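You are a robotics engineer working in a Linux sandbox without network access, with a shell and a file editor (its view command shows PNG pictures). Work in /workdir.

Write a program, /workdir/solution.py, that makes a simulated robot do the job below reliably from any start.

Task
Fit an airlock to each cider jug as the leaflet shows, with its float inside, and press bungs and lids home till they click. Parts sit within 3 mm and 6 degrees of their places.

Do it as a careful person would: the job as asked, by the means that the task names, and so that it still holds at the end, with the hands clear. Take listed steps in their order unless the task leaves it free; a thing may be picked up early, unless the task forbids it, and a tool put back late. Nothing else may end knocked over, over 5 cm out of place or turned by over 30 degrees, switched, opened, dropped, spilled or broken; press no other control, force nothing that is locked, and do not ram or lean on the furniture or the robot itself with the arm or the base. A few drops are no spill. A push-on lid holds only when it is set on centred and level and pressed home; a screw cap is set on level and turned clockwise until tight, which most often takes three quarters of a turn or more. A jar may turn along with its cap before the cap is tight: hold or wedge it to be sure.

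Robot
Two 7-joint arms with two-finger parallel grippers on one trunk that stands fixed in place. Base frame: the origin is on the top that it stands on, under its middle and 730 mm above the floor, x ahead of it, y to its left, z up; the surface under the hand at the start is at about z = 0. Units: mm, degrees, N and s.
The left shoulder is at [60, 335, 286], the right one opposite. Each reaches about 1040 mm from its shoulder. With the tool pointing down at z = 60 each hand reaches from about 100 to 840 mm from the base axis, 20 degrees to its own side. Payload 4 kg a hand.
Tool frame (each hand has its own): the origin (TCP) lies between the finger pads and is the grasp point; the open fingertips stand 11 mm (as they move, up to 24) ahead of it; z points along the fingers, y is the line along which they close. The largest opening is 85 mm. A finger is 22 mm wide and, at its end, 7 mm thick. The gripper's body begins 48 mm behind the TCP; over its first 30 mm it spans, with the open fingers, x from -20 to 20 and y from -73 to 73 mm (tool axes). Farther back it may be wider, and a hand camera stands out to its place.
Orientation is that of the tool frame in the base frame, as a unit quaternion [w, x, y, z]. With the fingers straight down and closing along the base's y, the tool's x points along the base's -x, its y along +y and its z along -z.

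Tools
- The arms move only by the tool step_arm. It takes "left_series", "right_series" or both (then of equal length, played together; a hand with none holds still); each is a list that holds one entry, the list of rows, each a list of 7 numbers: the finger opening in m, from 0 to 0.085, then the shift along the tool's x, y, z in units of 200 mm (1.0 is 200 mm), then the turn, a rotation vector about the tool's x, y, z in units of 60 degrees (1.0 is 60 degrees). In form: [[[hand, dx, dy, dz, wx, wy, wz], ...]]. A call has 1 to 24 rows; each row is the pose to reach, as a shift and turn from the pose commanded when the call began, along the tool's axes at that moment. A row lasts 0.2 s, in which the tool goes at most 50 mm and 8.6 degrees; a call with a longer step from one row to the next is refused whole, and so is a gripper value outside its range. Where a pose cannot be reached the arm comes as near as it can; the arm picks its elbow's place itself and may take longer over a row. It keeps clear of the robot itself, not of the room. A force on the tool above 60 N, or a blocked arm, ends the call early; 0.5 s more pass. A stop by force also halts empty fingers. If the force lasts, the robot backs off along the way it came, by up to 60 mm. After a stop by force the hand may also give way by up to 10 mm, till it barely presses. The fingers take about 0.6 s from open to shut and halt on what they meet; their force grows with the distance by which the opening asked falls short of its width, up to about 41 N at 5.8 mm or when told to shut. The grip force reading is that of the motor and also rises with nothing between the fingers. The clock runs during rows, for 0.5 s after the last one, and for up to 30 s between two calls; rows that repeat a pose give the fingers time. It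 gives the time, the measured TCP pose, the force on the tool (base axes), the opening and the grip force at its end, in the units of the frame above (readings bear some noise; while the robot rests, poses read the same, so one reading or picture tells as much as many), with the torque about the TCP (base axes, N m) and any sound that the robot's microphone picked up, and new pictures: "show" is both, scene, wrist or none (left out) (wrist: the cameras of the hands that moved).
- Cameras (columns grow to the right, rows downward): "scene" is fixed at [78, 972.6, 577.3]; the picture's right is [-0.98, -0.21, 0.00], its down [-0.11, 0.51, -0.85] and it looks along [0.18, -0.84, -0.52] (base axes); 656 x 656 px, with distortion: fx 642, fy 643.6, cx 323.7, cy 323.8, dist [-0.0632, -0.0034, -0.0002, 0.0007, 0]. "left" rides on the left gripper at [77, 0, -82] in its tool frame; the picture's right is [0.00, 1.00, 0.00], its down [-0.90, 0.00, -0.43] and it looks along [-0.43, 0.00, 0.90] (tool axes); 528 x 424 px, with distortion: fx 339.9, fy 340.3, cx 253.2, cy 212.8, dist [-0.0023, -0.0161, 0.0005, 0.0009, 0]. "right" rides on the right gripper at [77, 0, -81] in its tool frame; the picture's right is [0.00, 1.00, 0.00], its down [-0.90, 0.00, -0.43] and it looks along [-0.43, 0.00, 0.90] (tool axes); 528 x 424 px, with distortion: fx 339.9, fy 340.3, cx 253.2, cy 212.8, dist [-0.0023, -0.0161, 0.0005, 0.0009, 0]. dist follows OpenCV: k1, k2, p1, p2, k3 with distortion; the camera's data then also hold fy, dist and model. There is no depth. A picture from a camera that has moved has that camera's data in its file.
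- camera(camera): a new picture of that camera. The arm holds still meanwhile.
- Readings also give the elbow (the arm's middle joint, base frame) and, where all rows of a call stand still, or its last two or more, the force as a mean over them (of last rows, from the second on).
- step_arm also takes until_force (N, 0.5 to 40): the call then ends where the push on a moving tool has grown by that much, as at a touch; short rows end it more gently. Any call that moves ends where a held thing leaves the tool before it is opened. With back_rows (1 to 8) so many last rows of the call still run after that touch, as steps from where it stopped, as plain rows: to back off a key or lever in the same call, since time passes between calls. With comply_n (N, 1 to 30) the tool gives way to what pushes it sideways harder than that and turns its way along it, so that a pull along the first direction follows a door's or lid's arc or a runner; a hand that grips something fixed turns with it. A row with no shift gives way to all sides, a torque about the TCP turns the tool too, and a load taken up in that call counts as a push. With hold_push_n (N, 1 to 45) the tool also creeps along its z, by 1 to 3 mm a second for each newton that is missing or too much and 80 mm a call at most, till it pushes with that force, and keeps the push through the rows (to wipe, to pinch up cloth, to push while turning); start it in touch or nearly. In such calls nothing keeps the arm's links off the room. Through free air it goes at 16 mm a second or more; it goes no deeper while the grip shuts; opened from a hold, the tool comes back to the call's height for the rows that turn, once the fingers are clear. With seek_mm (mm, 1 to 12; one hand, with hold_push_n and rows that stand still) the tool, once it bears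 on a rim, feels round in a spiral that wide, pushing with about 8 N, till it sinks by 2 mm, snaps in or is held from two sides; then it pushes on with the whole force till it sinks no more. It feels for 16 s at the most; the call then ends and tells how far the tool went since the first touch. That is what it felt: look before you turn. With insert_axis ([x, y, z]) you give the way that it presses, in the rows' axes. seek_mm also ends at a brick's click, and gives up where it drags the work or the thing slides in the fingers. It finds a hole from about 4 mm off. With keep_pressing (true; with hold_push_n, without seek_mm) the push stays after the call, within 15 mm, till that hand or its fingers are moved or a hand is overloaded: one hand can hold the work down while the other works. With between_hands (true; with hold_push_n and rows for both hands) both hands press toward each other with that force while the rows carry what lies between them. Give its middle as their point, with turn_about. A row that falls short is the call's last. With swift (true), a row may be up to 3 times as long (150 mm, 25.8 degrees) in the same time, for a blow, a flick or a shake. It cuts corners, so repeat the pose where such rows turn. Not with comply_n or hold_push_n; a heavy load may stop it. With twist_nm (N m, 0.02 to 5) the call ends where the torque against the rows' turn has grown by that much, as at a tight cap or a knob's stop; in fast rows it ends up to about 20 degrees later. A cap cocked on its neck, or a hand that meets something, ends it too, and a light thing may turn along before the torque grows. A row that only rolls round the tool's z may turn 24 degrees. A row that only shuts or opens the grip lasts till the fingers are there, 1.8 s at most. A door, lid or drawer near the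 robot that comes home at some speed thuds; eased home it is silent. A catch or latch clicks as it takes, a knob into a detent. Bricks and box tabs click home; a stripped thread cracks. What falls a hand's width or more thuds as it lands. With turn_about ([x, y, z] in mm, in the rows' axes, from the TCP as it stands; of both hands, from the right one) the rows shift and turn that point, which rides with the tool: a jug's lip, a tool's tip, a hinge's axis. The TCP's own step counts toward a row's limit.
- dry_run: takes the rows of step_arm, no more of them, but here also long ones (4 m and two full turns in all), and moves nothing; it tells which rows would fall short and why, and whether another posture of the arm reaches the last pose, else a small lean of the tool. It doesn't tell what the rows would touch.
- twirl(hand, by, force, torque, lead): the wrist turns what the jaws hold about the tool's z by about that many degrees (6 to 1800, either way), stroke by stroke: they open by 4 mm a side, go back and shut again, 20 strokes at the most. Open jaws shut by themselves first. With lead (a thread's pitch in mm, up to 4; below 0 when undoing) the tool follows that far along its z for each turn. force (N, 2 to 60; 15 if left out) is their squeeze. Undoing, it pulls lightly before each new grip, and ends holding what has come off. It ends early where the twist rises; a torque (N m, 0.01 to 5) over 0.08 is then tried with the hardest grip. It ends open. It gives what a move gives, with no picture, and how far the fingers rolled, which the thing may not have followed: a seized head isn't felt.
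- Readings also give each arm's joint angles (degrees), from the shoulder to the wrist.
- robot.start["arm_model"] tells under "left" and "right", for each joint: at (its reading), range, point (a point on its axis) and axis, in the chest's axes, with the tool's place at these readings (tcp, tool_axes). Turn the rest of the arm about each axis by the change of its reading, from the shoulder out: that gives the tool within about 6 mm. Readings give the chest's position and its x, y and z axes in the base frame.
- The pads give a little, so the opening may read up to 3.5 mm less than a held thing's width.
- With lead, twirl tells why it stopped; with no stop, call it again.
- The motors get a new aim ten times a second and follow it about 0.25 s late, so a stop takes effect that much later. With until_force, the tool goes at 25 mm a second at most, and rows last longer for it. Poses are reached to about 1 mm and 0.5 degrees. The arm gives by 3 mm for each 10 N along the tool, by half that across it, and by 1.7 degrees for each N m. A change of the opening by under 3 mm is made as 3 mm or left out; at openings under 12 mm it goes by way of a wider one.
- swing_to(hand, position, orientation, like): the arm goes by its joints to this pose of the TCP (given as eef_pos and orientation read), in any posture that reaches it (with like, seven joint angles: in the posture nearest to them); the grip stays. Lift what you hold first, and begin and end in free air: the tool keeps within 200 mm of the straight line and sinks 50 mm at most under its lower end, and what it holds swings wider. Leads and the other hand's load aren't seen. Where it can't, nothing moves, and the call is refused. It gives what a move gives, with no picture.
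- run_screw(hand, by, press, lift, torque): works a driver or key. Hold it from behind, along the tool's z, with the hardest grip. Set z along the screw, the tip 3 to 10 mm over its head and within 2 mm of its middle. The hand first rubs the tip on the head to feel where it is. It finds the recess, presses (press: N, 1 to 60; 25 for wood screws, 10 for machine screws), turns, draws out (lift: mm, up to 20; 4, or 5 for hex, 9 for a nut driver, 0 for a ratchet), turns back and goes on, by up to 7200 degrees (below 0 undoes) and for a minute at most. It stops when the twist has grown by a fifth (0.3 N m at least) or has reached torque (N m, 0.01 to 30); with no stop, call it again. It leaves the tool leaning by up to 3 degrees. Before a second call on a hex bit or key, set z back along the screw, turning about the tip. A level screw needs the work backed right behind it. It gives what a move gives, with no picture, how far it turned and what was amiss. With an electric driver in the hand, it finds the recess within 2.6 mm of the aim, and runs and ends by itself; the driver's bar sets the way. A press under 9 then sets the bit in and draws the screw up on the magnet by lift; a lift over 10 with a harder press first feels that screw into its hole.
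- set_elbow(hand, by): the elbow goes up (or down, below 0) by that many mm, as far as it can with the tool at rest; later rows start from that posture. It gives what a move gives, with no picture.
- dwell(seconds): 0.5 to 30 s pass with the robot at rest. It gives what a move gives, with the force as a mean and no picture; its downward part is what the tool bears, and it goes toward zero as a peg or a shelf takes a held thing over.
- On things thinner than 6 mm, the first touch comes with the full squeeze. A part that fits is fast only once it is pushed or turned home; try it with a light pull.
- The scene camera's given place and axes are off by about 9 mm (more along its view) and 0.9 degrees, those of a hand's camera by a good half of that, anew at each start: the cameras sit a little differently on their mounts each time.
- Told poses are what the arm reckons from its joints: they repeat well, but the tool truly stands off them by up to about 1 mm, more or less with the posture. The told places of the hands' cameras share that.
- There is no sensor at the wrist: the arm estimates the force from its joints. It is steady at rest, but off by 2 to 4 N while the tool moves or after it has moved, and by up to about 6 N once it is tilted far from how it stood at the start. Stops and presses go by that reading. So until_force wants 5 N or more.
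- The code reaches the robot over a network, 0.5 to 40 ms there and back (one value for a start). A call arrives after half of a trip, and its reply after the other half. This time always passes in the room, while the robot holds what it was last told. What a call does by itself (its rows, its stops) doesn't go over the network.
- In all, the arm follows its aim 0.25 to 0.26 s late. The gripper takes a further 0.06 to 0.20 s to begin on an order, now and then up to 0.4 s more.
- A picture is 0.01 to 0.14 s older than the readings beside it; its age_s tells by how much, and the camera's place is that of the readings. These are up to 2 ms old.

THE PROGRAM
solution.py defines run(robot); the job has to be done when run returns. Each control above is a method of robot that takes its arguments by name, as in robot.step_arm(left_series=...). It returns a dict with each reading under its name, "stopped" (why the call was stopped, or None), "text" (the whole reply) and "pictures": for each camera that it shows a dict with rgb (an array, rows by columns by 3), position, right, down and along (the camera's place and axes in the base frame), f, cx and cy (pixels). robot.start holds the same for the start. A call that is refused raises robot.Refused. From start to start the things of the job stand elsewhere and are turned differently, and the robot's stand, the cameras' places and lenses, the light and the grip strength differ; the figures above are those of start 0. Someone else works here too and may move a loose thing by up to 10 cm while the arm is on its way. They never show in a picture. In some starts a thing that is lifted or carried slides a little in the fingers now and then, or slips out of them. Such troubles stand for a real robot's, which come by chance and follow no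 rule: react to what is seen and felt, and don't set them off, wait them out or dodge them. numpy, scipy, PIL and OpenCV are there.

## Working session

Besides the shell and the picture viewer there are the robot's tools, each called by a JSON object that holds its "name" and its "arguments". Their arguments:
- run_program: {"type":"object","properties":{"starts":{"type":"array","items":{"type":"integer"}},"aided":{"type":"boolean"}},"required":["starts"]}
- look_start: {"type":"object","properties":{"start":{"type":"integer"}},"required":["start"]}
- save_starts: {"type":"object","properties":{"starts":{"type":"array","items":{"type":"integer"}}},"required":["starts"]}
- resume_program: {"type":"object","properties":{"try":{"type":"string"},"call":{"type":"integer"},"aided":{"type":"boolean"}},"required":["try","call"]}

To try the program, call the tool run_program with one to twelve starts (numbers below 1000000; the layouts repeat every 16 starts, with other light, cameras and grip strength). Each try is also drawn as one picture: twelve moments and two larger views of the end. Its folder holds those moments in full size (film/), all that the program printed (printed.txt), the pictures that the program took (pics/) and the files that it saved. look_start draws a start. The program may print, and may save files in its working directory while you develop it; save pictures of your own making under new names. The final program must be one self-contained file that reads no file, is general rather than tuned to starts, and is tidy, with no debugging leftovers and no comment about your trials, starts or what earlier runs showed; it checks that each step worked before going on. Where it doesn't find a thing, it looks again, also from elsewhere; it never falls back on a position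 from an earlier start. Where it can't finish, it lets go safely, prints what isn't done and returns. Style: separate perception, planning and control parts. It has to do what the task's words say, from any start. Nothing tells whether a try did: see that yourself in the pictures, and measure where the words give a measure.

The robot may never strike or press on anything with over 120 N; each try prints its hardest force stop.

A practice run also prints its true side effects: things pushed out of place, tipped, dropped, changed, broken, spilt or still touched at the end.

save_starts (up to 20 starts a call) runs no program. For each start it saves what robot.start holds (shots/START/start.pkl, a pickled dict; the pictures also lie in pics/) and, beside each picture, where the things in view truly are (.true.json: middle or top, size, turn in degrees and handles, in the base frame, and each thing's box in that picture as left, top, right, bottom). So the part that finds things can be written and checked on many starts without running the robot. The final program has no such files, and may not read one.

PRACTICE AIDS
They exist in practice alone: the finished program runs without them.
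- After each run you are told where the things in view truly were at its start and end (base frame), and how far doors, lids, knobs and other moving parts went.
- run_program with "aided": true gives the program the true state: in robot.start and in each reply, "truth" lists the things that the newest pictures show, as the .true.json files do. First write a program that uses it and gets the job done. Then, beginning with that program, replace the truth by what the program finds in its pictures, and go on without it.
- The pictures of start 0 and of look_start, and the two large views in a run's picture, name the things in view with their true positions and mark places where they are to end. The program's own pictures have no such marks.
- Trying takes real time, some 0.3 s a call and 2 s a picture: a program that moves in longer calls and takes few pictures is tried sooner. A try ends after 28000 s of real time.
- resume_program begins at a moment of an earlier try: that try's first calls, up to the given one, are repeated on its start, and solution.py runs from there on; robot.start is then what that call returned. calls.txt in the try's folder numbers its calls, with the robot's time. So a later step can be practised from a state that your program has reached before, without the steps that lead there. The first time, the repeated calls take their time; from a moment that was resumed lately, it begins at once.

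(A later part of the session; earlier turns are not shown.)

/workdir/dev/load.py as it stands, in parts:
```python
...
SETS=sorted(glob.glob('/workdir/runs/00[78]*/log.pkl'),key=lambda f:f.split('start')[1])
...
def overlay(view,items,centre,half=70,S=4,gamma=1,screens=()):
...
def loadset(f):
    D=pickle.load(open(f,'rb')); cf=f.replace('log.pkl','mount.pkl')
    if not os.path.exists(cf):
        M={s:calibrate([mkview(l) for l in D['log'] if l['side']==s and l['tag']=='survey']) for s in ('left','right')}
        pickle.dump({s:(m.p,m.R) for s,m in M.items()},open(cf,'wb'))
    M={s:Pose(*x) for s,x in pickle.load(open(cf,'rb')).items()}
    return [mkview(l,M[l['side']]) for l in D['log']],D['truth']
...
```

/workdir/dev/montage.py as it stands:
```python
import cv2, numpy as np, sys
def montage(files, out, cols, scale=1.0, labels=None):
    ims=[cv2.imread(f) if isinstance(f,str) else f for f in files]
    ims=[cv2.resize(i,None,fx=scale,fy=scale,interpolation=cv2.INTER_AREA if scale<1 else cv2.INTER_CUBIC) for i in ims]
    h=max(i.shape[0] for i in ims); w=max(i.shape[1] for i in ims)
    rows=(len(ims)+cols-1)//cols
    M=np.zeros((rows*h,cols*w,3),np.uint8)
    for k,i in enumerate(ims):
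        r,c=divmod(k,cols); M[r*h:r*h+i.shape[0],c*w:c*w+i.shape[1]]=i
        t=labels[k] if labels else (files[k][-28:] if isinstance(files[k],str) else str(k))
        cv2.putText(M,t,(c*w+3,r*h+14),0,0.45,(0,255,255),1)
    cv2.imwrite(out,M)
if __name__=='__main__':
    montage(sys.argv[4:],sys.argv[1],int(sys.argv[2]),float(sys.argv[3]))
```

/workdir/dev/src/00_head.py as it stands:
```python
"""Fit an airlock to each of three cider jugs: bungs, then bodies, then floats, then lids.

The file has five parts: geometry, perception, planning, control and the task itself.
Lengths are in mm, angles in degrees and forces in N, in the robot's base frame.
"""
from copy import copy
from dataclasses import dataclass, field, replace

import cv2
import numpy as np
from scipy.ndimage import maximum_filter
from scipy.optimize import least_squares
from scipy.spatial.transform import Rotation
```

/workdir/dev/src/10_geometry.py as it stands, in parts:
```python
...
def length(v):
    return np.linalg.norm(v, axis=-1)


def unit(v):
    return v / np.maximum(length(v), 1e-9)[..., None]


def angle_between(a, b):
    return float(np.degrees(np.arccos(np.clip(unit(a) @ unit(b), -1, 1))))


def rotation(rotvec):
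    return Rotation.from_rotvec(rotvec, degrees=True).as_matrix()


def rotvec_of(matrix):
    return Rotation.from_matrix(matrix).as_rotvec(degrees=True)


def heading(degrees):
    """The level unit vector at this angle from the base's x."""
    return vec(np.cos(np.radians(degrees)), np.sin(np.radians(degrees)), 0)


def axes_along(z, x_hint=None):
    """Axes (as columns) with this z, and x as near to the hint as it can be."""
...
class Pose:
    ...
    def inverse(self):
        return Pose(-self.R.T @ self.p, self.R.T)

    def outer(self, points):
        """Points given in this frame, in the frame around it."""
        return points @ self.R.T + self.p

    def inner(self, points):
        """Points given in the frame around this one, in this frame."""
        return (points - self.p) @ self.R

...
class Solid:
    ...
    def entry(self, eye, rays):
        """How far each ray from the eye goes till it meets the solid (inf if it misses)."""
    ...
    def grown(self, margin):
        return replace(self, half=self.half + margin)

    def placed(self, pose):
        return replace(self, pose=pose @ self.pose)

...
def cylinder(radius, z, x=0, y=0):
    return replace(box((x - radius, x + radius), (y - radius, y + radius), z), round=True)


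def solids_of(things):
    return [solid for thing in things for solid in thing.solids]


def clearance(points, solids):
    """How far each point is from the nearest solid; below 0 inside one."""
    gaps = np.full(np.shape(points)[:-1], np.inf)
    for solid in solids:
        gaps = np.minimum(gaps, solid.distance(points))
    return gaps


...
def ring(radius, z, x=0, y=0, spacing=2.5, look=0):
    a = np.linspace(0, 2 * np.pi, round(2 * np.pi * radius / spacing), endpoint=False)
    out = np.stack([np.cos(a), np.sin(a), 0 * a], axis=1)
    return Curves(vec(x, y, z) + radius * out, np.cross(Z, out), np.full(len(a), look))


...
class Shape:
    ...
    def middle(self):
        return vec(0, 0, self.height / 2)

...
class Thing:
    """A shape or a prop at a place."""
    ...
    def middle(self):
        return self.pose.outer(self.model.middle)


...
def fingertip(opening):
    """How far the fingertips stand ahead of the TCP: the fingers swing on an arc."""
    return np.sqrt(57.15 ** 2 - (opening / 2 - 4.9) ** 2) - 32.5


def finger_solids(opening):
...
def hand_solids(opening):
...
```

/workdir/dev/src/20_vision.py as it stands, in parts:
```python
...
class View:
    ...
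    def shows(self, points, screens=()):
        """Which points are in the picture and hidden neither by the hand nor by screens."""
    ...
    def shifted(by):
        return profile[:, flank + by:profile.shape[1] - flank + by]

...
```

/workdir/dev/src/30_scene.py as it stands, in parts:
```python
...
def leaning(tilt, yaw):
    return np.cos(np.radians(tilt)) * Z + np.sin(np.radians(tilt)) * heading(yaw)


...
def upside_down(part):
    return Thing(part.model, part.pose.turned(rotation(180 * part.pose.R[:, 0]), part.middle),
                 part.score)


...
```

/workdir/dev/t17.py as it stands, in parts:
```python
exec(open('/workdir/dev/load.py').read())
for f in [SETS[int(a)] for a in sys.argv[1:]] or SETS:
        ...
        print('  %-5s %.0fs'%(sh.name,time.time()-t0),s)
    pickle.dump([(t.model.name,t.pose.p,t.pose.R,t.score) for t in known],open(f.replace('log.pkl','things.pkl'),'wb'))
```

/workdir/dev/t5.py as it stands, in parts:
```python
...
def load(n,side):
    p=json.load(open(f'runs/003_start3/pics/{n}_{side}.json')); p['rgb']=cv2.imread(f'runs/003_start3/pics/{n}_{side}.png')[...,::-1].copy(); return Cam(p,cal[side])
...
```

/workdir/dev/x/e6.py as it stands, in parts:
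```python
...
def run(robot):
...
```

```bash
cd /workdir && cat > dev/src/40_planning.py <<'E'
# ======================================================================================
# Planning: the arms' postures, the room that they need, and routes
# ======================================================================================

SIDES = {"left": 1, "right": -1}
OTHER = {"left": "right", "right": "left"}
UPPER_ARM, FOREARM, WRIST = 420.8, 314.4, 309.5
FINGERS_DOWN = np.diag([-1.0, 1, -1])
JOINTS_LEAST = vec(-150, -50, -170, 14, -165, 14, -168)
JOINTS_MOST = vec(150, 110, 170, 143, 165, 114, 168)
JOINTS_EASE = vec(40, 15, 10, 25, 40, 16, 25)
SWING_MARGIN = 22.0


def shoulder(side):
    return vec(60, 330 * SIDES[side], 285.8)


FIXTURES = (box((-500, 1500), (-1500, 1500), (-100, 0)),
            box((790, 1500), (-1500, 1500), (0, 450)),
            box((-90, 60), (-45, 45), (0, 170)),
            box((-400, 10), (-35, 35), (0, 900)),
            *(cylinder(50, (0, 330), *shoulder(side)[:2]) for side in SIDES))


@dataclass(frozen=True, eq=False)
class Posture:
    side: str
    joints: np.ndarray
    elbow: np.ndarray
    tool: Pose

    @classmethod
    def of(cls, side, joints):
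        s = SIDES[side]
        upper = Rotation.from_euler("ZYZ", joints[:3] * vec(-s, 1, s), degrees=True).as_matrix()
        fore = upper @ rotation(joints[3] * Y)
        hand = fore @ Rotation.from_euler("ZYZ", joints[4:] * vec(s, 1, s) + vec(0, 0, 180),
                                          degrees=True).as_matrix()
        elbow = shoulder(side) + UPPER_ARM * upper[:, 2]
        return cls(side, joints, elbow,
                   Pose(elbow + FOREARM * fore[:, 2] + WRIST * hand[:, 2], hand))

    @classmethod
    def reaching(cls, side, tool):
        """The posture with the elbow up that puts the tool there, or None."""
        s, wrist = SIDES[side], tool.p - WRIST * tool.z - shoulder(side)
        cosine = (wrist @ wrist - UPPER_ARM ** 2 - FOREARM ** 2) / (2 * UPPER_ARM * FOREARM)
        if abs(cosine) >= 1:
            return None
        bend, swing = np.arccos(cosine), np.arctan2(wrist[1], wrist[0])
        lean = (np.arctan2(length(wrist[:2]), wrist[2])
                - np.arctan2(FOREARM * np.sin(bend), UPPER_ARM + FOREARM * cosine))
        hand = Rotation.from_euler("ZY", [swing, lean + bend]).as_matrix().T @ tool.R
        joints = np.degrees([-s * swing, lean, 0, bend, s * np.arctan2(hand[1, 2], hand[0, 2]),
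                             np.arccos(np.clip(hand[2, 2], -1, 1)),
                             s * np.arctan2(-hand[2, 1], hand[2, 0])])
        if np.any(joints < JOINTS_LEAST) or np.any(joints > JOINTS_MOST):
            return None
        upper = np.sin(lean) * heading(np.degrees(swing)) + np.cos(lean) * Z
        return cls(side, joints, shoulder(side) + UPPER_ARM * upper, tool)

    @property
    def strain(self):
        """0 with all joints well within their ranges, and 0.5 for each that is at its end."""
        spare = np.minimum(self.joints - JOINTS_LEAST, JOINTS_MOST - self.joints)
        return 0.5 * float(np.sum(np.maximum(0, 1 - spare / JOINTS_EASE) ** 2))

    @property
    def bones(self):
        """The ends of the upper arm, the forearm and the wrist."""
        wrist = self.tool.p - WRIST * self.tool.z
        return ((self.elbow + 0.6 * (shoulder(self.side) - self.elbow), self.elbow),
                (self.elbow, wrist), (wrist, self.tool.p - 220 * self.tool.z))

    def solids(self, opening):
        limbs = [cylinder(52, (-40, length(b - a) + 40)).placed(Pose(a, axes_along(b - a)))
                 for a, b in self.bones]
        return limbs + [solid.placed(self.tool) for solid in hand_solids(opening)]

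    def effort(self, other):
        """What it costs to go from here to another posture."""
        return 0.0012 * float(np.abs(self.joints - other.joints).max())

    def towards(self, other, share):
        return Posture.of(self.side, self.joints + share * (other.joints - self.joints))


def parked(side):
    s = SIDES[side]
    return Posture.reaching(side, Pose(vec(230, s * 640, 430),
                                       rotation((s * 60 - 180) * Z) @ FINGERS_DOWN))


@cache
def hand_skin(opening):
    """Points all over the hand, and the margin that each one needs."""
    points = np.vstack([solid.skin(6 if solid.half.max() < 20 else 13)
                        for solid in hand_solids(opening)])
    return points, np.interp(points[:, 2] - fingertip(opening), (-110, -38, -12), (8, 3, 0.8))


def poses_along(path, spacing):
    poses = [path[0]]
    for a, b in zip(path, path[1:]):
        n = max(1, int(np.ceil(length(b.p - a.p) / spacing)))
        turn = rotvec_of(b.R @ a.R.T)
        poses += [Pose(a.p + (b.p - a.p) * k / n, rotation(turn * k / n) @ a.R)
                  for k in range(1, n + 1)]
    return poses


class Room:
    """One arm, with the solids that it carries, among the solids that it has to keep clear of."""

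    NEAR = 30.0

    def __init__(self, now, solids, load=()):
        self.now, self.side, self.things, self.load = now, now.side, list(solids), list(load)
        self.solids = [*FIXTURES, *solids]
        self.centres = np.array([solid.pose.p for solid in self.solids])
        self.radii = np.array([length(solid.half) for solid in self.solids])
        self.tall = np.array([solid.pose.p[2] + np.abs(solid.pose.R[2]) @ solid.half > BOARD_Z + 2
                              for solid in self.solids])
        self.load_skin = np.vstack([np.zeros((0, 3)), *(solid.skin(6) for solid in load)])

    def gaps(self, posture, opening):
        """For each solid, how much room is left beyond the margins (up to NEAR)."""
        skin, margins = hand_skin(round(opening))
        hand = posture.tool.outer(np.vstack([skin, self.load_skin]))
        margins = np.r_[margins, np.ones(len(self.load_skin))]
        limbs = np.vstack([np.linspace(a, b, n) for (a, b), n in zip(posture.bones, (5, 7, 3))])
        cores = posture.tool.outer(np.outer((20, -70, -150), Z))
        gaps = np.full(len(self.solids), self.NEAR)
        for probes, radius, points, needed in ((limbs, 62, limbs, 62), (cores, 125, hand, margins)):
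            apart = length(probes[:, None] - self.centres).min(axis=0) - self.radii
            for i in np.nonzero(apart < radius + self.NEAR)[0]:
                if self.solids[i].distance(probes).min() < radius + self.NEAR:
                    gaps[i] = min(gaps[i], (self.solids[i].distance(points) - needed).min())
        return gaps

    def crowding(self, path, opening):
        """How tight it is on straight moves through these tool poses; inf if they can't be made."""
        postures = [Posture.reaching(self.side, tool) for tool in poses_along(path, 22)]
        if not all(postures) or any(np.abs(a.joints - b.joints).max() > 25
                                    for a, b in zip(postures, postures[1:])):
            return np.inf
        least = np.full(len(self.solids), np.inf)
        for posture in postures:
            least = np.minimum(least, self.gaps(posture, opening))
            if least.min() < 0:
                return np.inf
        return (0.5 * float(np.sum(np.maximum(0, 1 - least[self.tall] / 8) ** 2))
                + 0.5 * max(posture.strain for posture in postures))

    def is_open(self, posture, opening):
        return self.gaps(posture, opening).min() > SWING_MARGIN

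    def can_swing(self, a, b, opening):
        count = int(np.abs(a.joints - b.joints) @ vec(1, 1, 1, 1, 0.5, 0.5, 0.15) / 3) + 2
        order = sorted(np.linspace(0, 1, count + 1)[1:-1], key=lambda share: abs(share - 0.5))
        return all(self.is_open(a.towards(b, share), opening) for share in order)

    def open_above(self, posture, opening):
        """The postures in free air that lie straight above this one, or at it."""
        found = []
        for rise in (0, 25, 55, 90, 130, 180, 240, 310):
            above = Posture.reaching(self.side, posture.tool.shifted(rise * Z)) if rise else posture
            if above is None or rise and self.gaps(above, opening).min() < 0:
                break
            if self.is_open(above, opening):
                found.append(above)
        return found

    def route(self, goal, opening):
        """The postures to swing through: the arm rises to the first, and sinks from the last.

        The lowest route is taken; None if there is none.
        """
        ends = sorted(product(self.open_above(self.now, opening), self.open_above(goal, opening)),
                      key=lambda pair: pair[0].tool.p[2] + pair[1].tool.p[2])
        for a, b in ends:
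            if self.can_swing(a, b, opening):
                return [a, b]
        for (a, b), swing in product(ends[::3], (0, 35, -35, 70, -70)):
            via = Posture.of(self.side, vec(swing, 5, 0, 85, 0, 80, (a.joints[6] + b.joints[6]) / 2))
            if self.can_swing(a, via, opening) and self.can_swing(via, b, opening):
                return [a, via, b]
        return None


@dataclass(frozen=True, eq=False)
class Choice:
    """A posture for a step, the fingers' opening on the way there, and what speaks against it."""
    cost: float
    posture: Posture
    opening: float

    @property
    def tool(self):
        return self.posture.tool


def choices(room, tools, opening, cost=lambda tool: 0.0):
    """Those of the tool poses that the arm reaches, with the costs that are quick to tell."""
    postures = filter(None, (Posture.reaching(room.side, tool) for tool in tools))
    return [Choice(cost(p.tool) + 0.5 * p.strain + room.now.effort(p), p, opening)
            for p in postures]


def cheapest(options, further_cost):
    """The best option, if any; the further cost is only worked out where it can matter."""
    best, least = None, np.inf
    for option in sorted(options, key=lambda option: option.cost):
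        if option.cost > least - 0.05:
            break
        cost = option.cost + further_cost(option)
        if cost < least:
            best, least = replace(option, cost=cost), cost
    return best


def spun(frame, step=15):
    """The frame at all its turns about its own z."""
    return [frame @ Pose(np.zeros(3), rotation(turn * Z)) for turn in range(0, 360, step)]


# ======================================================================================
# Planning: where to look from
# ======================================================================================

# For each arm: where the camera stands, the spot of the table that it looks at, and its roll.
SURVEY = {
    "left": (((300, 640, 420), (330, 600), -20), ((470, 600, 500), (400, 580), -120),
             ((480, 470, 420), (360, 480), -210), ((400, 400, 540), (380, 420), -270),
             ((480, 300, 420), (370, 320), -190), ((340, 200, 480), (380, 240), -100),
             ((460, 80, 420), (340, 120), -250)),
    "right": (((300, 220, 440), (330, 200), -30), ((460, 100, 520), (380, 100), -120),
              ((470, -40, 420), (330, -60), -200), ((300, -120, 540), (320, -100), -260),
              ((460, -240, 420), (320, -240), -170), ((360, -400, 500), (300, -370), -90),
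              ((420, -560, 420), (290, -480), -250))}
UNSEEN = box((130, 800), (-800, 900), (0, 270))


def station(eye, target, roll):
    """The tool's pose that puts the camera at the eye, looking at the target."""
    return Pose(eye, axes_along(target - eye, heading(roll + 90))) @ CAMERA_MOUNT.inverse()


def survey_postures(side):
    return [Posture.reaching(side, station(vec(*eye), vec(*spot, 0), roll))
            for eye, spot, roll in SURVEY[side]]


def in_sight(points, tool, solids):
    """Which points the camera would show with the tool at this pose."""
    camera = tool @ CAMERA_MOUNT
    local = camera.inner(points)
    seen = np.all(np.abs(local[:, :2]) < local[:, 2:] * vec(0.68, 0.53), axis=1)
    rays, distance = unit(points - camera.p), length(points - camera.p)
    for solid in solids:
        seen &= solid.entry(camera.p, rays) > distance
    return seen


def plan_looks_around(room, target, distance, tilts, opening, count=4):
    """Postures that show the target from different sides, in the order to go through them."""
    options = []
    for tilt, yaw in product(tilts, range(0, 360, 30)):
        eye = target + distance * leaning(tilt, yaw)
        if all(solid.entry(eye, unit(target - eye)) > distance - 25 for solid in room.things):
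            options += choices(room, [station(eye, target, roll) for roll in range(0, 360, 30)],
                               opening)
    chosen, sights, last = [], [], room.now

    def sight(option):
        return (option.tool @ CAMERA_MOUNT).z

    def cost(option):
        spread = min((angle_between(sight(option), other) for other in sights), default=90)
        return option.posture.strain + 2 * last.effort(option.posture) - min(spread, 60) / 60

    for _ in range(count):
        best = cheapest([replace(option, cost=cost(option)) for option in options],
                        lambda option: 0 if room.is_open(option.posture, opening) else np.inf)
        if best is None:
            break
        last = best.posture
        chosen.append(last)
        sights.append(sight(best))
    return chosen


def plan_close_looks(room, hover, mouth, opening):
    """Two tool poses near the hover that show the mouth, past the fingers and their load."""
    rim = mouth + ring(17, 0, spacing=7).points
    across = unit(hover.R[:, 1] * vec(1, 1, 0))
    tools = [hover.shifted(a * across + b * np.cross(across, Z) + c * Z)
             for a, b, c in product((-65, -35, 0, 35, 65), (-110, -75, -45, 0, 45, 75, 110),
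                                    (0, 35, 70))]

    def sight(tool):
        return (tool @ CAMERA_MOUNT).p - mouth

    def cost(tool):
        hand = [solid.grown(2).placed(tool) for solid in (*finger_solids(opening), *room.load)]
        return (3 * (1 - in_sight(rim, tool, hand).mean()) + length(sight(tool)) / 200
                + angle_between(sight(tool), Z) / 150 + length(tool.p - hover.p) / 500)

    options = choices(room, tools, opening, cost)
    first = cheapest(options, lambda option: room.crowding([option.tool, hover], opening))
    if first is None:
        return []
    second = cheapest([option for option in options
                       if angle_between(sight(option.tool), sight(first.tool)) > 20],
                      lambda option: room.crowding([first.tool, option.tool, hover], opening))
    return [option.tool for option in (first, second) if option]


# ======================================================================================
# Planning: grasps, and how each part gets to its jug
# ======================================================================================

@dataclass(frozen=True)
class Handling:
    """How a kind of part is taken and set in."""
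    from_top: tuple     # how far the pads may reach along it, from its top
    from_foot: tuple    # and from its foot
    mouth_z: float      # the height of the opening that it goes into
    finger_z: float     # the lowest that the fingers may go there
    loose: float        # how far above its seat it rests until it is pressed home
    play: float         # the step in which it is tried to one side when it doesn't go in


HANDLING = {BUNG: Handling((11.5, 18), (12,), NECK_Z, NECK_Z + 2.0, 1.0, 2.0),
            BODY: Handling((28, 40, 52), (26, 56), 165.0, 172.0, 0.0, 2.0),
            FLOAT: Handling((11, 16, 22), (13,), 223.0, 225.0, 0.0, 2.0),
            LID: Handling((10.5,), (10.5,), 223.0, 205.0, 1.0, 0.7)}
LEANS = (0, 10, -10, 20, -20, 30, -30, 45, -45, 60, -60, 75, 90, -90)
BACK_OFF = 65.0
HOVER = 25.0
RELEASE_GAP = 10.0


@dataclass(frozen=True, eq=False)
class Grasp:
    cost: float
    tool: Pose      # in the part's frame
    width: float


@cache
def grasps(shape, from_top):
    """Pinches across a part, with the hand coming from one end and leaning by up to a right angle."""
    heights = np.arange(0.25, shape.height, 0.5)
    radii = np.interp(heights, *np.array(shape.profile).T[::-1])
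    end = Pose(shape.height * Z) if from_top else Pose(np.zeros(3), rotation(180 * Y))
    reaches = HANDLING[shape].from_top if from_top else HANDLING[shape].from_foot
    found = []
    for (rank, reach), lean in product(enumerate(reaches), LEANS):
        radius = radii[np.abs(heights - end.p[2]) < reach].max()
        tip, turn = fingertip(2 * radius), rotation(lean * Y) @ FINGERS_DOWN
        for depth in (2.5, 5.5, 9) if lean else (9,):
            pinch = depth * -turn[2, 2] + PAD_HALF_WIDTH * abs(turn[2, 0]) - reach
            tool = end @ Pose(pinch * Z - (tip - depth) * turn[:, 2], turn)
            axis = tool.inner(np.outer(heights[radii > radius - 0.3], Z))
            contact = 0.5 * np.sum((np.abs(axis[:, 0]) < PAD_HALF_WIDTH - 1.5)
                                   & (axis[:, 2] < tip - 1.5))
            if contact >= 4:
                found.append(Grasp(0.01 * abs(lean) + 0.02 * max(0, -lean - 20) + 0.15 * rank
                                   + 0.07 * max(0, 9 - contact) + 0.02 * (9 - depth),
                                   tool, 2 * radius))
    return found


def backed_off(tool):
    return tool.shifted(-BACK_OFF * tool.z)


def lifted(tool, part):
    """Where the tool goes after a grasp: an upright part may stand in a hole."""
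    return tool.shifted(BACK_OFF * Z) if part.pose.z[2] > 0.98 else backed_off(tool)


def plan_pick(room, part, grasp, steepest=65):
    """The best of the turns about the part at which this grasp can be made."""
    frame = Pose(part.pose.p, axes_along(part.pose.z, Z if abs(part.pose.z[2]) < 0.99 else X))
    tools = [pose @ grasp.tool for pose in spun(frame)]
    tools = [tool for tool in tools if angle_between(tool.z, -Z) <= steepest]
    options = choices(room, tools, grasp.width + 18, lambda tool: 0.006 * angle_between(tool.z, -Z))
    options += [replace(option, cost=option.cost + 0.2, opening=grasp.width + 8)
                for option in options]
    around = Room(room.now, room.things + part.solids)

    def further_cost(option):
        leaving = room.crowding([option.tool, lifted(option.tool, part)], grasp.width)
        if leaving == np.inf:
            return np.inf
        return 0.3 * leaving + around.crowding([option.tool, backed_off(option.tool)], option.opening)

    return cheapest(options, further_cost)


def release_height(shape, tool, width):
    """How low the part's foot can be brought with the tool at this pose in the part's frame."""
    pads = np.array(list(product((-PAD_HALF_WIDTH, PAD_HALF_WIDTH), (0,), (fingertip(width), 0))))
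    handling = HANDLING[shape]
    return max(SEAT_Z[shape] + handling.loose, handling.finger_z - tool.outer(pads)[:, 2].min())


def hover_over(seat, release, foot_z):
    """The tool's pose that holds the part a little above the mouth of its seat."""
    return release.shifted((HANDLING[seat.model].mouth_z + HOVER - foot_z) * Z)


def plan_place(room, seat, grasp):
    """The best of the turns about a seat at which the part can be let go there."""
    foot_z = release_height(seat.model, grasp.tool, grasp.width)
    if foot_z > HANDLING[seat.model].mouth_z - 3:
        return None
    frame = Pose(vec(*seat.pose.p[:2], foot_z), seat.pose.R)
    options = choices(room, [pose @ grasp.tool for pose in spun(frame)], grasp.width + RELEASE_GAP)

    def further_cost(option):
        above = hover_over(seat, option.tool, foot_z).shifted(20 * Z)
        return room.crowding([option.tool, above], option.opening)

    return cheapest(options, further_cost)


@dataclass(frozen=True, eq=False)
class Errand:
    """A part, how it is picked up, and the jug that it is for."""
    cost: float
    part: Thing
    jug: int
    grasp: Grasp
    pick: Choice


def plan_errand(world, shape, room_for):
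    """The next part to fetch, chosen so that the other parts are left jugs that suit them.

    A part that can't be set in by the hand that picks it up is taken by its foot, to be
    handed over. room_for(side, part) gives an arm's room, without that part.
    """
    room = cache(room_for)

    @cache
    def pick(side, part, grasp):
        return plan_pick(room(side, part), part, grasp)

    @cache
    def place_cost(side, jug, grasp):
        place = plan_place(room(side, None), world.seated(shape, jug), grasp)
        return place.cost if place else np.inf

    def best(part, jug, from_top):
        @dataclass(frozen=True)
        class Option:
            cost: float
            side: str
            grasp: Grasp

        def further_cost(option):
            found = pick(option.side, part, option.grasp)
            if found is None:
                return np.inf
            if from_top:
                return found.cost + place_cost(option.side, jug, option.grasp)
            return found.cost + 5 + min(taken.cost + place_cost(OTHER[option.side], jug, taken)
                                        for taken in taking_grasps(shape))

        option = cheapest([Option(grasp.cost, side, grasp)
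                           for side, grasp in product(SIDES, grasps(shape, from_top))], further_cost)
        return option and Errand(option.cost, part, jug, option.grasp,
                                 pick(option.side, part, option.grasp))

    parts, jugs = world.loose_parts(shape), world.open_jugs(shape)
    errands = {(part, jug): best(part, jug, True) or best(part, jug, False)
               for part, jug in product(parts, jugs)}
    rounds = [[errands[pair] for pair in zip(parts, order)] for order in permutations(jugs)]
    easiest = min(rounds, key=lambda round_: sum(e.cost if e else 50 for e in round_))
    return min(filter(None, easiest), key=lambda errand: errand.cost, default=None)


def taking_grasps(shape):
    """The few grasps that are tried for taking a part from the other hand."""
    by_lean = {}
    for grasp in sorted(grasps(shape, True), key=lambda grasp: grasp.cost):
        by_lean.setdefault(round(angle_between(grasp.tool.z, -Z)), grasp)
    return [by_lean[lean] for lean in (0, 20, 30) if lean in by_lean]


def plan_taking(room, part, seat):
    """How to take a part from the other hand so that it can be set in: the grasp and the pick."""
    for grasp in taking_grasps(part.model):
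        pick = plan_place(room, seat, grasp) and plan_pick(room, part, grasp, steepest=110)
        if pick:
            return grasp, pick
    return None


def plan_offer(room, held, opening, taker_room, seat):
    """Where to hold a part out so that the other hand can take it by its top."""
    s = SIDES[room.side]
    frames = [Pose(vec(x, y, z), axes_along(leaning(tilt, -90 * s + yaw)))
              for x, y, z, tilt, yaw in product((380,), (0, 120 * s), (400,), (90, 50), (0, -25 * s))]
    tools = [pose @ held.pose.inverse() for frame in frames for pose in spun(frame, 30)]

    def further_cost(option):
        if not room.is_open(option.posture, opening):
            return np.inf
        taker = Room(taker_room.now, taker_room.things + option.posture.solids(opening))
        taking = plan_taking(taker, Thing(held.model, option.tool @ held.pose), seat)
        leaving = room.crowding([option.tool, backed_off(option.tool)], opening)
        return max(0.0, taking[0].cost + taking[1].cost + leaving - 1.5) if taking else np.inf

    return cheapest(choices(room, tools, opening), further_cost)


def plan_press(room, seat):
    """The shut fingertips, straight down on the top of a part in its seat."""
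    top = Pose(seat.pose.outer(seat.model.height * Z) + fingertip(0) * Z, FINGERS_DOWN)
    return cheapest(choices(room, spun(top), 0.0), lambda option: room.crowding(
        [option.tool.shifted(2 * Z), option.tool.shifted(50 * Z)], 0.0))


def plan_set_down(room, opening):
    """A free spot of the table, with the fingers straight down and the load just above it."""
    lowest = max(fingertip(opening), room.load_skin[:, 2].max(initial=0))
    spots = [vec(x, y, 0) for x, y in product(range(180, 481, 50), range(-560, 761, 40))]
    spots = [spot for spot in spots if spot[0] < 380 or abs(spot[1]) < 480]
    free = clearance(np.array(spots) + 10 * Z, [*FIXTURES[1:], *room.things])
    options = [option for spot, gap in zip(spots, free) if gap > 45 for option in choices(
        room, spun(Pose(spot + (lowest + 2.5) * Z, FINGERS_DOWN), 45), opening + RELEASE_GAP,
        lambda tool: max(0, 110 - gap) / 50)]
    return cheapest(options, lambda option: room.crowding(
        [option.tool, backed_off(option.tool)], option.opening))
E
cat > dev/src/35_world.py <<'E'
# ======================================================================================
# Perception: what is known of the work, and checking it against new pictures
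# ======================================================================================

ORDER = (BUNG, BODY, FLOAT, LID)
SEAT_Z = {BUNG: 138.0, BODY: 133.0, FLOAT: 173.0, LID: 214.0}


class World:
    """The props, the loose parts, and which parts each jug has got."""

    def __init__(self):
        self.props = {}
        self.loose = []
        self.fitted = []    # (shape, jug)

    def seated(self, shape, jug):
        return Thing(shape, self.props["carrier"].pose @ Pose(vec(jug, 0, SEAT_Z[shape])))

    def fitted_parts(self):
        return [self.seated(shape, jug) for shape, jug in self.fitted]

    def loose_parts(self, shape):
        return [part for part in self.loose if part.model is shape]

    def open_jugs(self, shape):
        return [jug for jug in JUGS if (shape, jug) not in self.fitted]

    def solids(self, but=None):
        return solids_of(thing for thing in (*self.props.values(), *self.fitted_parts(), *self.loose)
                         if thing is not but)
E
sed -i 's/^from dataclasses import dataclass, field, replace/from dataclasses import dataclass, field, replace\nfrom functools import cache\nfrom itertools import permutations, product/' dev/src/00_head.py
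cat > dev/t19.py <<'E'
exec(open('/workdir/dev/load.py').read())
MODELS={m.name:m for m in (BUNG,BODY,FLOAT,LID,CARRIER,RACK,BOARD,BENCH,LEAFLET)}
def mkworld(f):
    w=World()
    for n,p,R,s in pickle.load(open(f.replace('log.pkl','things.pkl'),'rb')):
        t=Thing(MODELS[n],Pose(p,R),s)
        if isinstance(t.model,Prop): w.props[n]=t
        else: w.loose.append(t)
    rack=w.props['rack']
    for i,t in enumerate(w.loose):
        if t.model is FLOAT and abs(t.pose.z[2])<.3 and t.pose.z@(t.middle-rack.pose.p)<0: w.loose[i]=upside_down(t)
    return w
if __name__=='__main__':
  for s in SIDES:
    P=parked(s); Q=Posture.of(s,P.joints); print(P.joints,length(Q.tool.p-P.tool.p),np.abs(Q.tool.R-P.tool.R).max(),length(P.elbow-Q.elbow))
    print([None if p is None else round(p.strain,2) for p in survey_postures(s)])
  for f in [SETS[int(a)] for a in sys.argv[1:]] or SETS:
    w=mkworld(f); print(f[-15:-8]); now={s:parked(s) for s in SIDES}
    def room_for(side,part): return Room(now[side],w.solids(part)+parked(OTHER[side]).solids(85))
    for sh in ORDER:
        for k in range(3):
            t0=time.time(); e=plan_errand(w,sh,room_for); t1=time.time()
            if e is None: print('   NO PLAN',sh.name,[(p.middle.round(),angle_between(p.pose.z,Z)) for p in w.loose_parts(sh)]); break
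            side=e.pick.posture.side; now[OTHER[side]]=parked(OTHER[side])
            r1=room_for(side,None).route(Posture.reaching(side,backed_off(e.pick.tool)),e.pick.opening)
            w.loose.remove(e.part); now[side]=Posture.reaching(side,lifted(e.pick.tool,e.part))
            lean=angle_between(e.grasp.tool.z,-Z)*np.sign(e.grasp.tool.R[2,0]+1e-6)
            s='  %-5s t%3d %-5s jug%4d cost %.2f (g %.2f p %.2f) lean %4d tilt %2d open+%d  %.1fs'%(sh.name,angle_between(e.part.pose.z,Z),side,e.jug,e.cost,e.grasp.cost,e.pick.cost,round(lean),angle_between(e.pick.tool.z,-Z),e.pick.opening-e.grasp.width,t1-t0)
            s+=' r1 %s'%(r1 and [int(p.tool.p[2]) for p in r1])
            seat=w.seated(sh,e.jug); grasp=e.grasp; held=Thing(sh,grasp.tool.inverse())
            if e.cost>5:
                rm=room_for(side,None); t0=time.time()
                off=plan_offer(Room(rm.now,rm.things,held.solids),held,grasp.width,Room(now[OTHER[side]],w.solids()),seat)
                s+=' OFFER %s %.1fs'%(off and (round(off.cost,2),off.posture.joints.round()),time.time()-t0)
                if off:
                    side=OTHER[side]; grasp,pk=plan_taking(Room(now[side],w.solids()+off.posture.solids(grasp.width)),Thing(sh,off.tool@held.pose),seat); now[side]=pk.posture; held=Thing(sh,grasp.tool.inverse()); s+=' take %.2f %s'%(pk.cost,pk.posture.joints.round())
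            pl=plan_place(room_for(side,None),seat,grasp)
            if pl:
                fz=release_height(sh,grasp.tool,grasp.width); hv=hover_over(seat,pl.tool,fz); rm=room_for(side,None); rm=Room(rm.now,rm.things,held.solids); t0=time.time()
                L=plan_close_looks(rm,hv,vec(*seat.pose.p[:2],HANDLING[sh].mouth_z),grasp.width)
                r2=rm.route(Posture.reaching(side,L[0]),grasp.width) if L else None
                s+=' | place %.2f drop %.0f looks %s r2 %s %.1fs'%(pl.cost,fz-SEAT_Z[sh],[tuple(int(round(v)) for v in hv.inner(l.p)) for l in L],r2 and [int(p.tool.p[2]) for p in r2],time.time()-t0)
                now[side]=Posture.reaching(side,hv)
            w.fitted.append((sh,e.jug))
            if sh in (BUNG,LID):
                pr=min(filter(None,[plan_press(room_for(x,None),seat) for x in SIDES]),key=lambda c:c.cost,default=None); s+=' press %s'%(pr and (pr.posture.side,round(pr.cost,2)),)
            print(s,flush=True)
E
export OMP_NUM_THREADS=1 OPENBLAS_NUM_THREADS=1; timeout 550 python dev/t19.py 0 6
```

```text
[-61.26   5.6    0.    78.02   0.    96.38   1.26] 1.530555893832145e-13 2.0399493967905296e-16 1.1457157353758233e-13
[0.0, 0.0, 0.0, 0.22, 0.0, 0.0, 0.0]
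[-61.26   5.6    0.    78.02  -0.    96.38   1.26] 1.530555893832145e-13 3.3306690738754696e-16 1.1457157353758233e-13
[0.0, 0.0, 0.0, 0.34, 0.0, 0.14, 0.0]
start16
  bung  t  1 left  jug-100 cost 0.34 (g 0.00 p 0.17) lean    0 tilt  1 open+18  8.9s r1 [430, 166] | place 0.06 drop 1 looks [(-45, 0, 0), (-45, -65, 0)] r2 [167, 270] 0.1s press ('left', 0.37)
  bung  t  2 left  jug   0 cost 0.22 (g 0.00 p 0.05) lean    0 tilt  2 open+18  2.8s r1 [215, 112] | place 0.19 drop 1 looks [(-45, 0, 0), (-45, -65, 0)] r2 [112, 270] 0.1s press ('left', 0.46)
  bung  t  2 left  jug 100 cost 0.39 (g 0.00 p 0.06) lean    0 tilt  2 open+18  1.3s r1 [270, 137] | place 0.37 drop 1 looks [(-45, 0, 0), (-45, -65, 0)] r2 [167, 240] 0.3s press ('right', 0.52)
  body  t  0 left  jug-100 cost 0.17 (g 0.00 p 0.12) lean    0 tilt  0 open+18  5.3s r1 [215, 174] | place 0.07 drop 0 looks [(-45, 0, 0), (0, -65, 0)] r2 [149, 275] 0.1s
  body  t  0 left  jug 100 cost 0.51 (g 0.10 p 0.30) lean   10 tilt 10 open+18  4.7s r1 [275, 187] | place 0.12 drop 0 looks [(-44, 0, -8), (0, -65, 0)] r2 [163, 277] 0.1s
  body  t 90 right jug   0 cost 6.45 (g 0.88 p 0.49) lean -105 tilt 32 open+18  2.0s r1 [430, 400, 113] OFFER (0.17, array([ 81.,  -2.,   0., 120.,  73.,  55., 156.])) 0.0s take 0.70 [-11.  24.   0. 126. -80.  96. -30.] | place 0.13 drop 0 looks [(-45, 0, 0), (0, -65, 0)] r2 [400, 275] 0.1s
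  float t  0 left  jug   0 cost 0.69 (g 0.21 p 0.33) lean  -10 tilt  9 open+18  31.3s r1 [330, 122] | place 0.23 drop 27 looks [(-44, 0, 8), (-44, -65, 8)] r2 [123, 353] 0.3s
  float t  0 left  jug-100 cost 0.85 (g 0.35 p 0.32) lean  -20 tilt 20 open+18  24.5s r1 [323, 114] | place 0.25 drop 32 looks [(-42, 0, 15), (-42, -65, 15)] r2 [118, 349] 0.3s
  float t  0 right jug 100 cost 0.96 (g 0.21 p 0.46) lean   10 tilt 10 open+18  6.5s r1 None | place 0.18 drop 27 looks [(-44, 0, -8), (-44, 65, -8)] r2 None 0.1s
  lid   t  0 right jug   0 cost 0.25 (g 0.04 p 0.17) lean    0 tilt  0 open+18  2.3s r1 [298, 188] | place 0.07 drop 1 looks [(-45, 0, 0), (-45, -65, 0)] r2 [123, 327] 0.3s press ('right', 0.48)
  lid   t  1 left  jug-100 cost 0.34 (g 0.04 p 0.16) lean    0 tilt  1 open+18  1.8s r1 [430, 219] | place 0.09 drop 1 looks [(-45, 0, 0), (-45, -65, 0)] r2 [89, 272] 0.1s press ('left', 0.48)
  lid   t  0 left  jug 100 cost 0.51 (g 0.24 p 0.13) lean  -10 tilt  9 open+18  1.1s r1 [362, 123] | place 0.08 drop 1 looks [(-44, 0, 8), (-44, -65, 8)] r2 [279, 273] 0.7s press ('left', 0.54)
start22
  bung  t  2 left  jug-100 cost 0.37 (g 0.00 p 0.17) lean    0 tilt  2 open+18  9.8s r1 [430, 138] | place 0.11 drop 1 looks [(-45, 0, 0), (-45, -65, 0)] r2 [138, 240] 0.1s press ('left', 0.38)
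  bung  t  2 left  jug 100 cost 0.54 (g 0.17 p 0.18) lean  -10 tilt 10 open+18  7.1s r1 [240, 168] | place 0.14 drop 1 looks [(-44, 0, 8), (-44, 65, 8)] r2 [244, 216] 0.2s press ('left', 0.5)
  bung  t 64 right jug   0 cost 1.10 (g 0.00 p 0.88) lean    0 tilt 64 open+18  2.6s r1 [430, 55] | place 0.19 drop 1 looks [(-45, 0, 0), (-45, 65, 0)] r2 [110, 305] 0.4s press ('right', 0.37)
  body  t  0 left  jug-100 cost 0.20 (g 0.00 p 0.08) lean    0 tilt  0 open+18  7.0s r1 [430, 163] | place 0.09 drop 0 looks [(-45, 0, 0), (0, -65, 0)] r2 [188, 275] 0.2s
  body  t  0 left  jug   0 cost 0.14 (g 0.00 p 0.09) lean    0 tilt  0 open+18  6.5s r1 [300, 150] | place 0.09 drop 0 looks [(-45, 0, 0), (0, -65, 0)] r2 [150, 275] 0.1s
   NO PLAN body [(array([373., 344.,  17.]), 90.04616899078212)]
  float t  0 left  jug-100 cost 0.32 (g 0.00 p 0.07) lean    0 tilt  0 open+18  14.5s r1 [300, 138] | place 0.29 drop 27 looks [(-45, 0, 0), (-45, -65, 0)] r2 [113, 297] 0.2s
  float t  0 left  jug 100 cost 0.41 (g 0.00 p 0.34) lean    0 tilt  0 open+18  10.0s r1 [297, 122] | place 0.07 drop 27 looks [(-45, 0, 0), (-45, -65, 0)] r2 [122, 297] 0.1s
  float t  0 left  jug   0 cost 0.69 (g 0.21 p 0.24) lean  -10 tilt  9 open+18  8.6s r1 [297, 122] | place 0.26 drop 27 looks [(-44, 0, 8), (-44, -65, 8)] r2 [123, 428] 0.2s
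  lid   t  0 left  jug-100 cost 0.14 (g 0.04 p 0.06) lean    0 tilt  0 open+18  0.3s r1 [298, 98] | place 0.05 drop 1 looks [(-45, 0, 0), (-45, -65, 0)] r2 [98, 327] 0.2s press ('left', 0.48)
  lid   t  0 left  jug   0 cost 0.14 (g 0.04 p 0.06) lean    0 tilt  0 open+18  0.2s r1 [297, 99] | place 0.08 drop 1 looks [(-45, 0, 0), (-45, -65, 0)] r2 [99, 297] 0.2s press ('left', 0.48)
  lid   t  0 left  jug 100 cost 0.15 (g 0.04 p 0.06) lean    0 tilt  0 open+18  0.1s r1 [272, 278] | place 0.09 drop 1 looks [(-45, 0, 0), (-45, -65, 0)] r2 [188, 297] 0.7s press ('left', 0.38)
```

```bash
cd /workdir && cat > dev/t20.py <<'E'
__name__='x'
exec(open('/workdir/dev/t19.py').read())
import cProfile,pstats
w=mkworld(SETS[0]); now={s:parked(s) for s in SIDES}
def room_for(side,part): return Room(now[side],w.solids(part)+parked(OTHER[side]).solids(85))
print(len(hand_skin(40)[0]),[len(grasps(s,True)) for s in ORDER])
cProfile.run('plan_errand(w,BUNG,room_for)','/tmp/p'); pstats.Stats('/tmp/p').sort_stats('cumtime').print_stats(22)
for k in (0,6):
  w=mkworld(SETS[k]); 
  for j in JUGS: w.fitted.append((BUNG,j))
  part=[p for p in w.loose_parts(BODY) if abs(p.pose.z[2])<.5][0]; print(part.middle,part.pose.z,w.props['leaflet'].pose.p,w.props['bench'].pose.p,w.props['carrier'].pose.p)
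  for top in (True,False):
   for g in grasps(BODY,top):
    lean=angle_between(g.tool.z,-Z)*np.sign(g.tool.R[2,0]+1e-6)
    pk=plan_pick(room_for('left',part),part,g)
    if pk: print(top,round(lean),round(g.cost,2),g.width,round(pk.cost,2),[[ (lambda c:c and round(c.cost,2))(plan_place(room_for(s,None),w.seated(BODY,j),g)) for j in JUGS] for s in SIDES] if top else '')
E
export OMP_NUM_THREADS=1 OPENBLAS_NUM_THREADS=1; timeout 550 python dev/t20.py | cut -c1-170
```

```text
1576 [75, 120, 115, 33]
Fri Jan  1 20:18:19 2027    /tmp/p

         6616667 function calls (6616372 primitive calls) in 11.793 seconds

   Ordered by: cumulative time
   List reduced from 307 to 22 due to restriction <22>

   ncalls  tottime  percall  cumtime  percall filename:lineno(function)
     10/1    0.004    0.000   11.813   11.813 {built-in method builtins.exec}
        1    0.000    0.000   11.813   11.813 /workdir/dev/src/40_planning.py:441(plan_errand)
        9    0.001    0.000   11.812    1.312 /workdir/dev/src/40_planning.py:458(best)
    269/9    0.004    0.000   11.802    1.311 /workdir/dev/src/40_planning.py:211(cheapest)
      304    0.001    0.000   11.801    0.039 /workdir/dev/src/40_planning.py:465(further_cost)
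     2174    0.036    0.000   11.074    0.005 /workdir/dev/src/40_planning.py:142(crowding)
      156    0.003    0.000   10.429    0.067 /workdir/dev/src/40_planning.py:449(pick)
      156    0.007    0.000   10.414    0.067 /workdir/dev/src/40_planning.py:385(plan_pick)
     5835    0.334    0.000   10.152    0.002 /workdir/dev/src/40_planning.py:127(gaps)
     1423    0.007    0.000    9.918    0.007 /workdir/dev/src/40_planning.py:395(further_cost)
   156678    1.363    0.000    8.797    0.000 /workdir/dev/src/10_geometry.py:88(distance)
   698720    5.182    0.000    5.182    0.000 {method 'reduce' of 'numpy.ufunc' objects}
   288920    0.172    0.000    3.791    0.000 /workdir/dev/src/10_geometry.py:12(length)
   167944    0.055    0.000    2.920    0.000 {method 'max' of 'numpy.ndarray' objects}
      104    0.001    0.000    1.371    0.013 /workdir/dev/src/40_planning.py:453(place_cost)
      104    0.002    0.000    1.363    0.013 /workdir/dev/src/40_planning.py:416(plan_place)
      281    0.001    0.000    1.175    0.004 /workdir/dev/src/40_planning.py:424(further_cost)
    14944    0.452    0.000    0.801    0.000 /workdir/dev/src/40_planning.py:44(reaching)
   156678    0.713    0.000    0.713    0.000 /workdir/dev/src/10_geometry.py:70(inner)
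      260    0.007    0.000    0.417    0.002 /workdir/dev/src/40_planning.py:204(choices)


[474.43 477.22  14.93] [ 0.99  0.12 -0.01] [441.49 251.12   0.  ] [450.28 551.76  -0.83] [269.94 180.64  -1.59]
False 120 1.53 9.0 0.9 
False 120 1.47 9.0 1.44 
False -105 0.88 9.0 0.93 
False -105 0.82 9.0 1.39 
False -90 1.03 9.0 0.56 
False -90 0.97 9.0 0.61 
False -90 0.9 9.0 0.72 
[372.54 344.14  16.69] [ 0.19 -0.98 -0.  ] [474.6 261.5  -0. ] [497.9  598.79  -1.05] [302.44 242.55  -0.66]
```

```bash
cd /workdir && cat > dev/t21.py <<'E'
__name__='x'
exec(open('/workdir/dev/t19.py').read())
ims=[]
for k in (6,0):
    V,T=loadset(SETS[k]); w=mkworld(SETS[k])
    part=[p for p in w.loose_parts(BODY) if abs(p.pose.z[2])<.5][0]
    vs=[v for v in V if v.shows(part.middle)]; vs=sorted(vs,key=lambda v:length(v.camera.p-part.middle))[:6]
    for v in vs: ims.append(overlay(v,[],part.middle,half=80,S=2)); print(v.camera.p)
cv2.imwrite('dev/m0.png',np.vstack([np.hstack(ims[i:i+4]) for i in range(0,12,4)]))
E
python dev/t21.py
```

```text
[467.19 321.09 317.66]
[492.88 346.53 335.84]
[478.54 488.83 350.46]
[337.57 645.85 317.57]
[485.14 293.93 427.85]
[483.38 464.69 428.22]
[363.55 485.82 305.5 ]
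[259.73 550.37 335.35]
[481.98 470.06 422.1 ]
[380.92 243.39 339.65]
[480.49 300.15 422.78]
[298.72 639.85 421.89]
```

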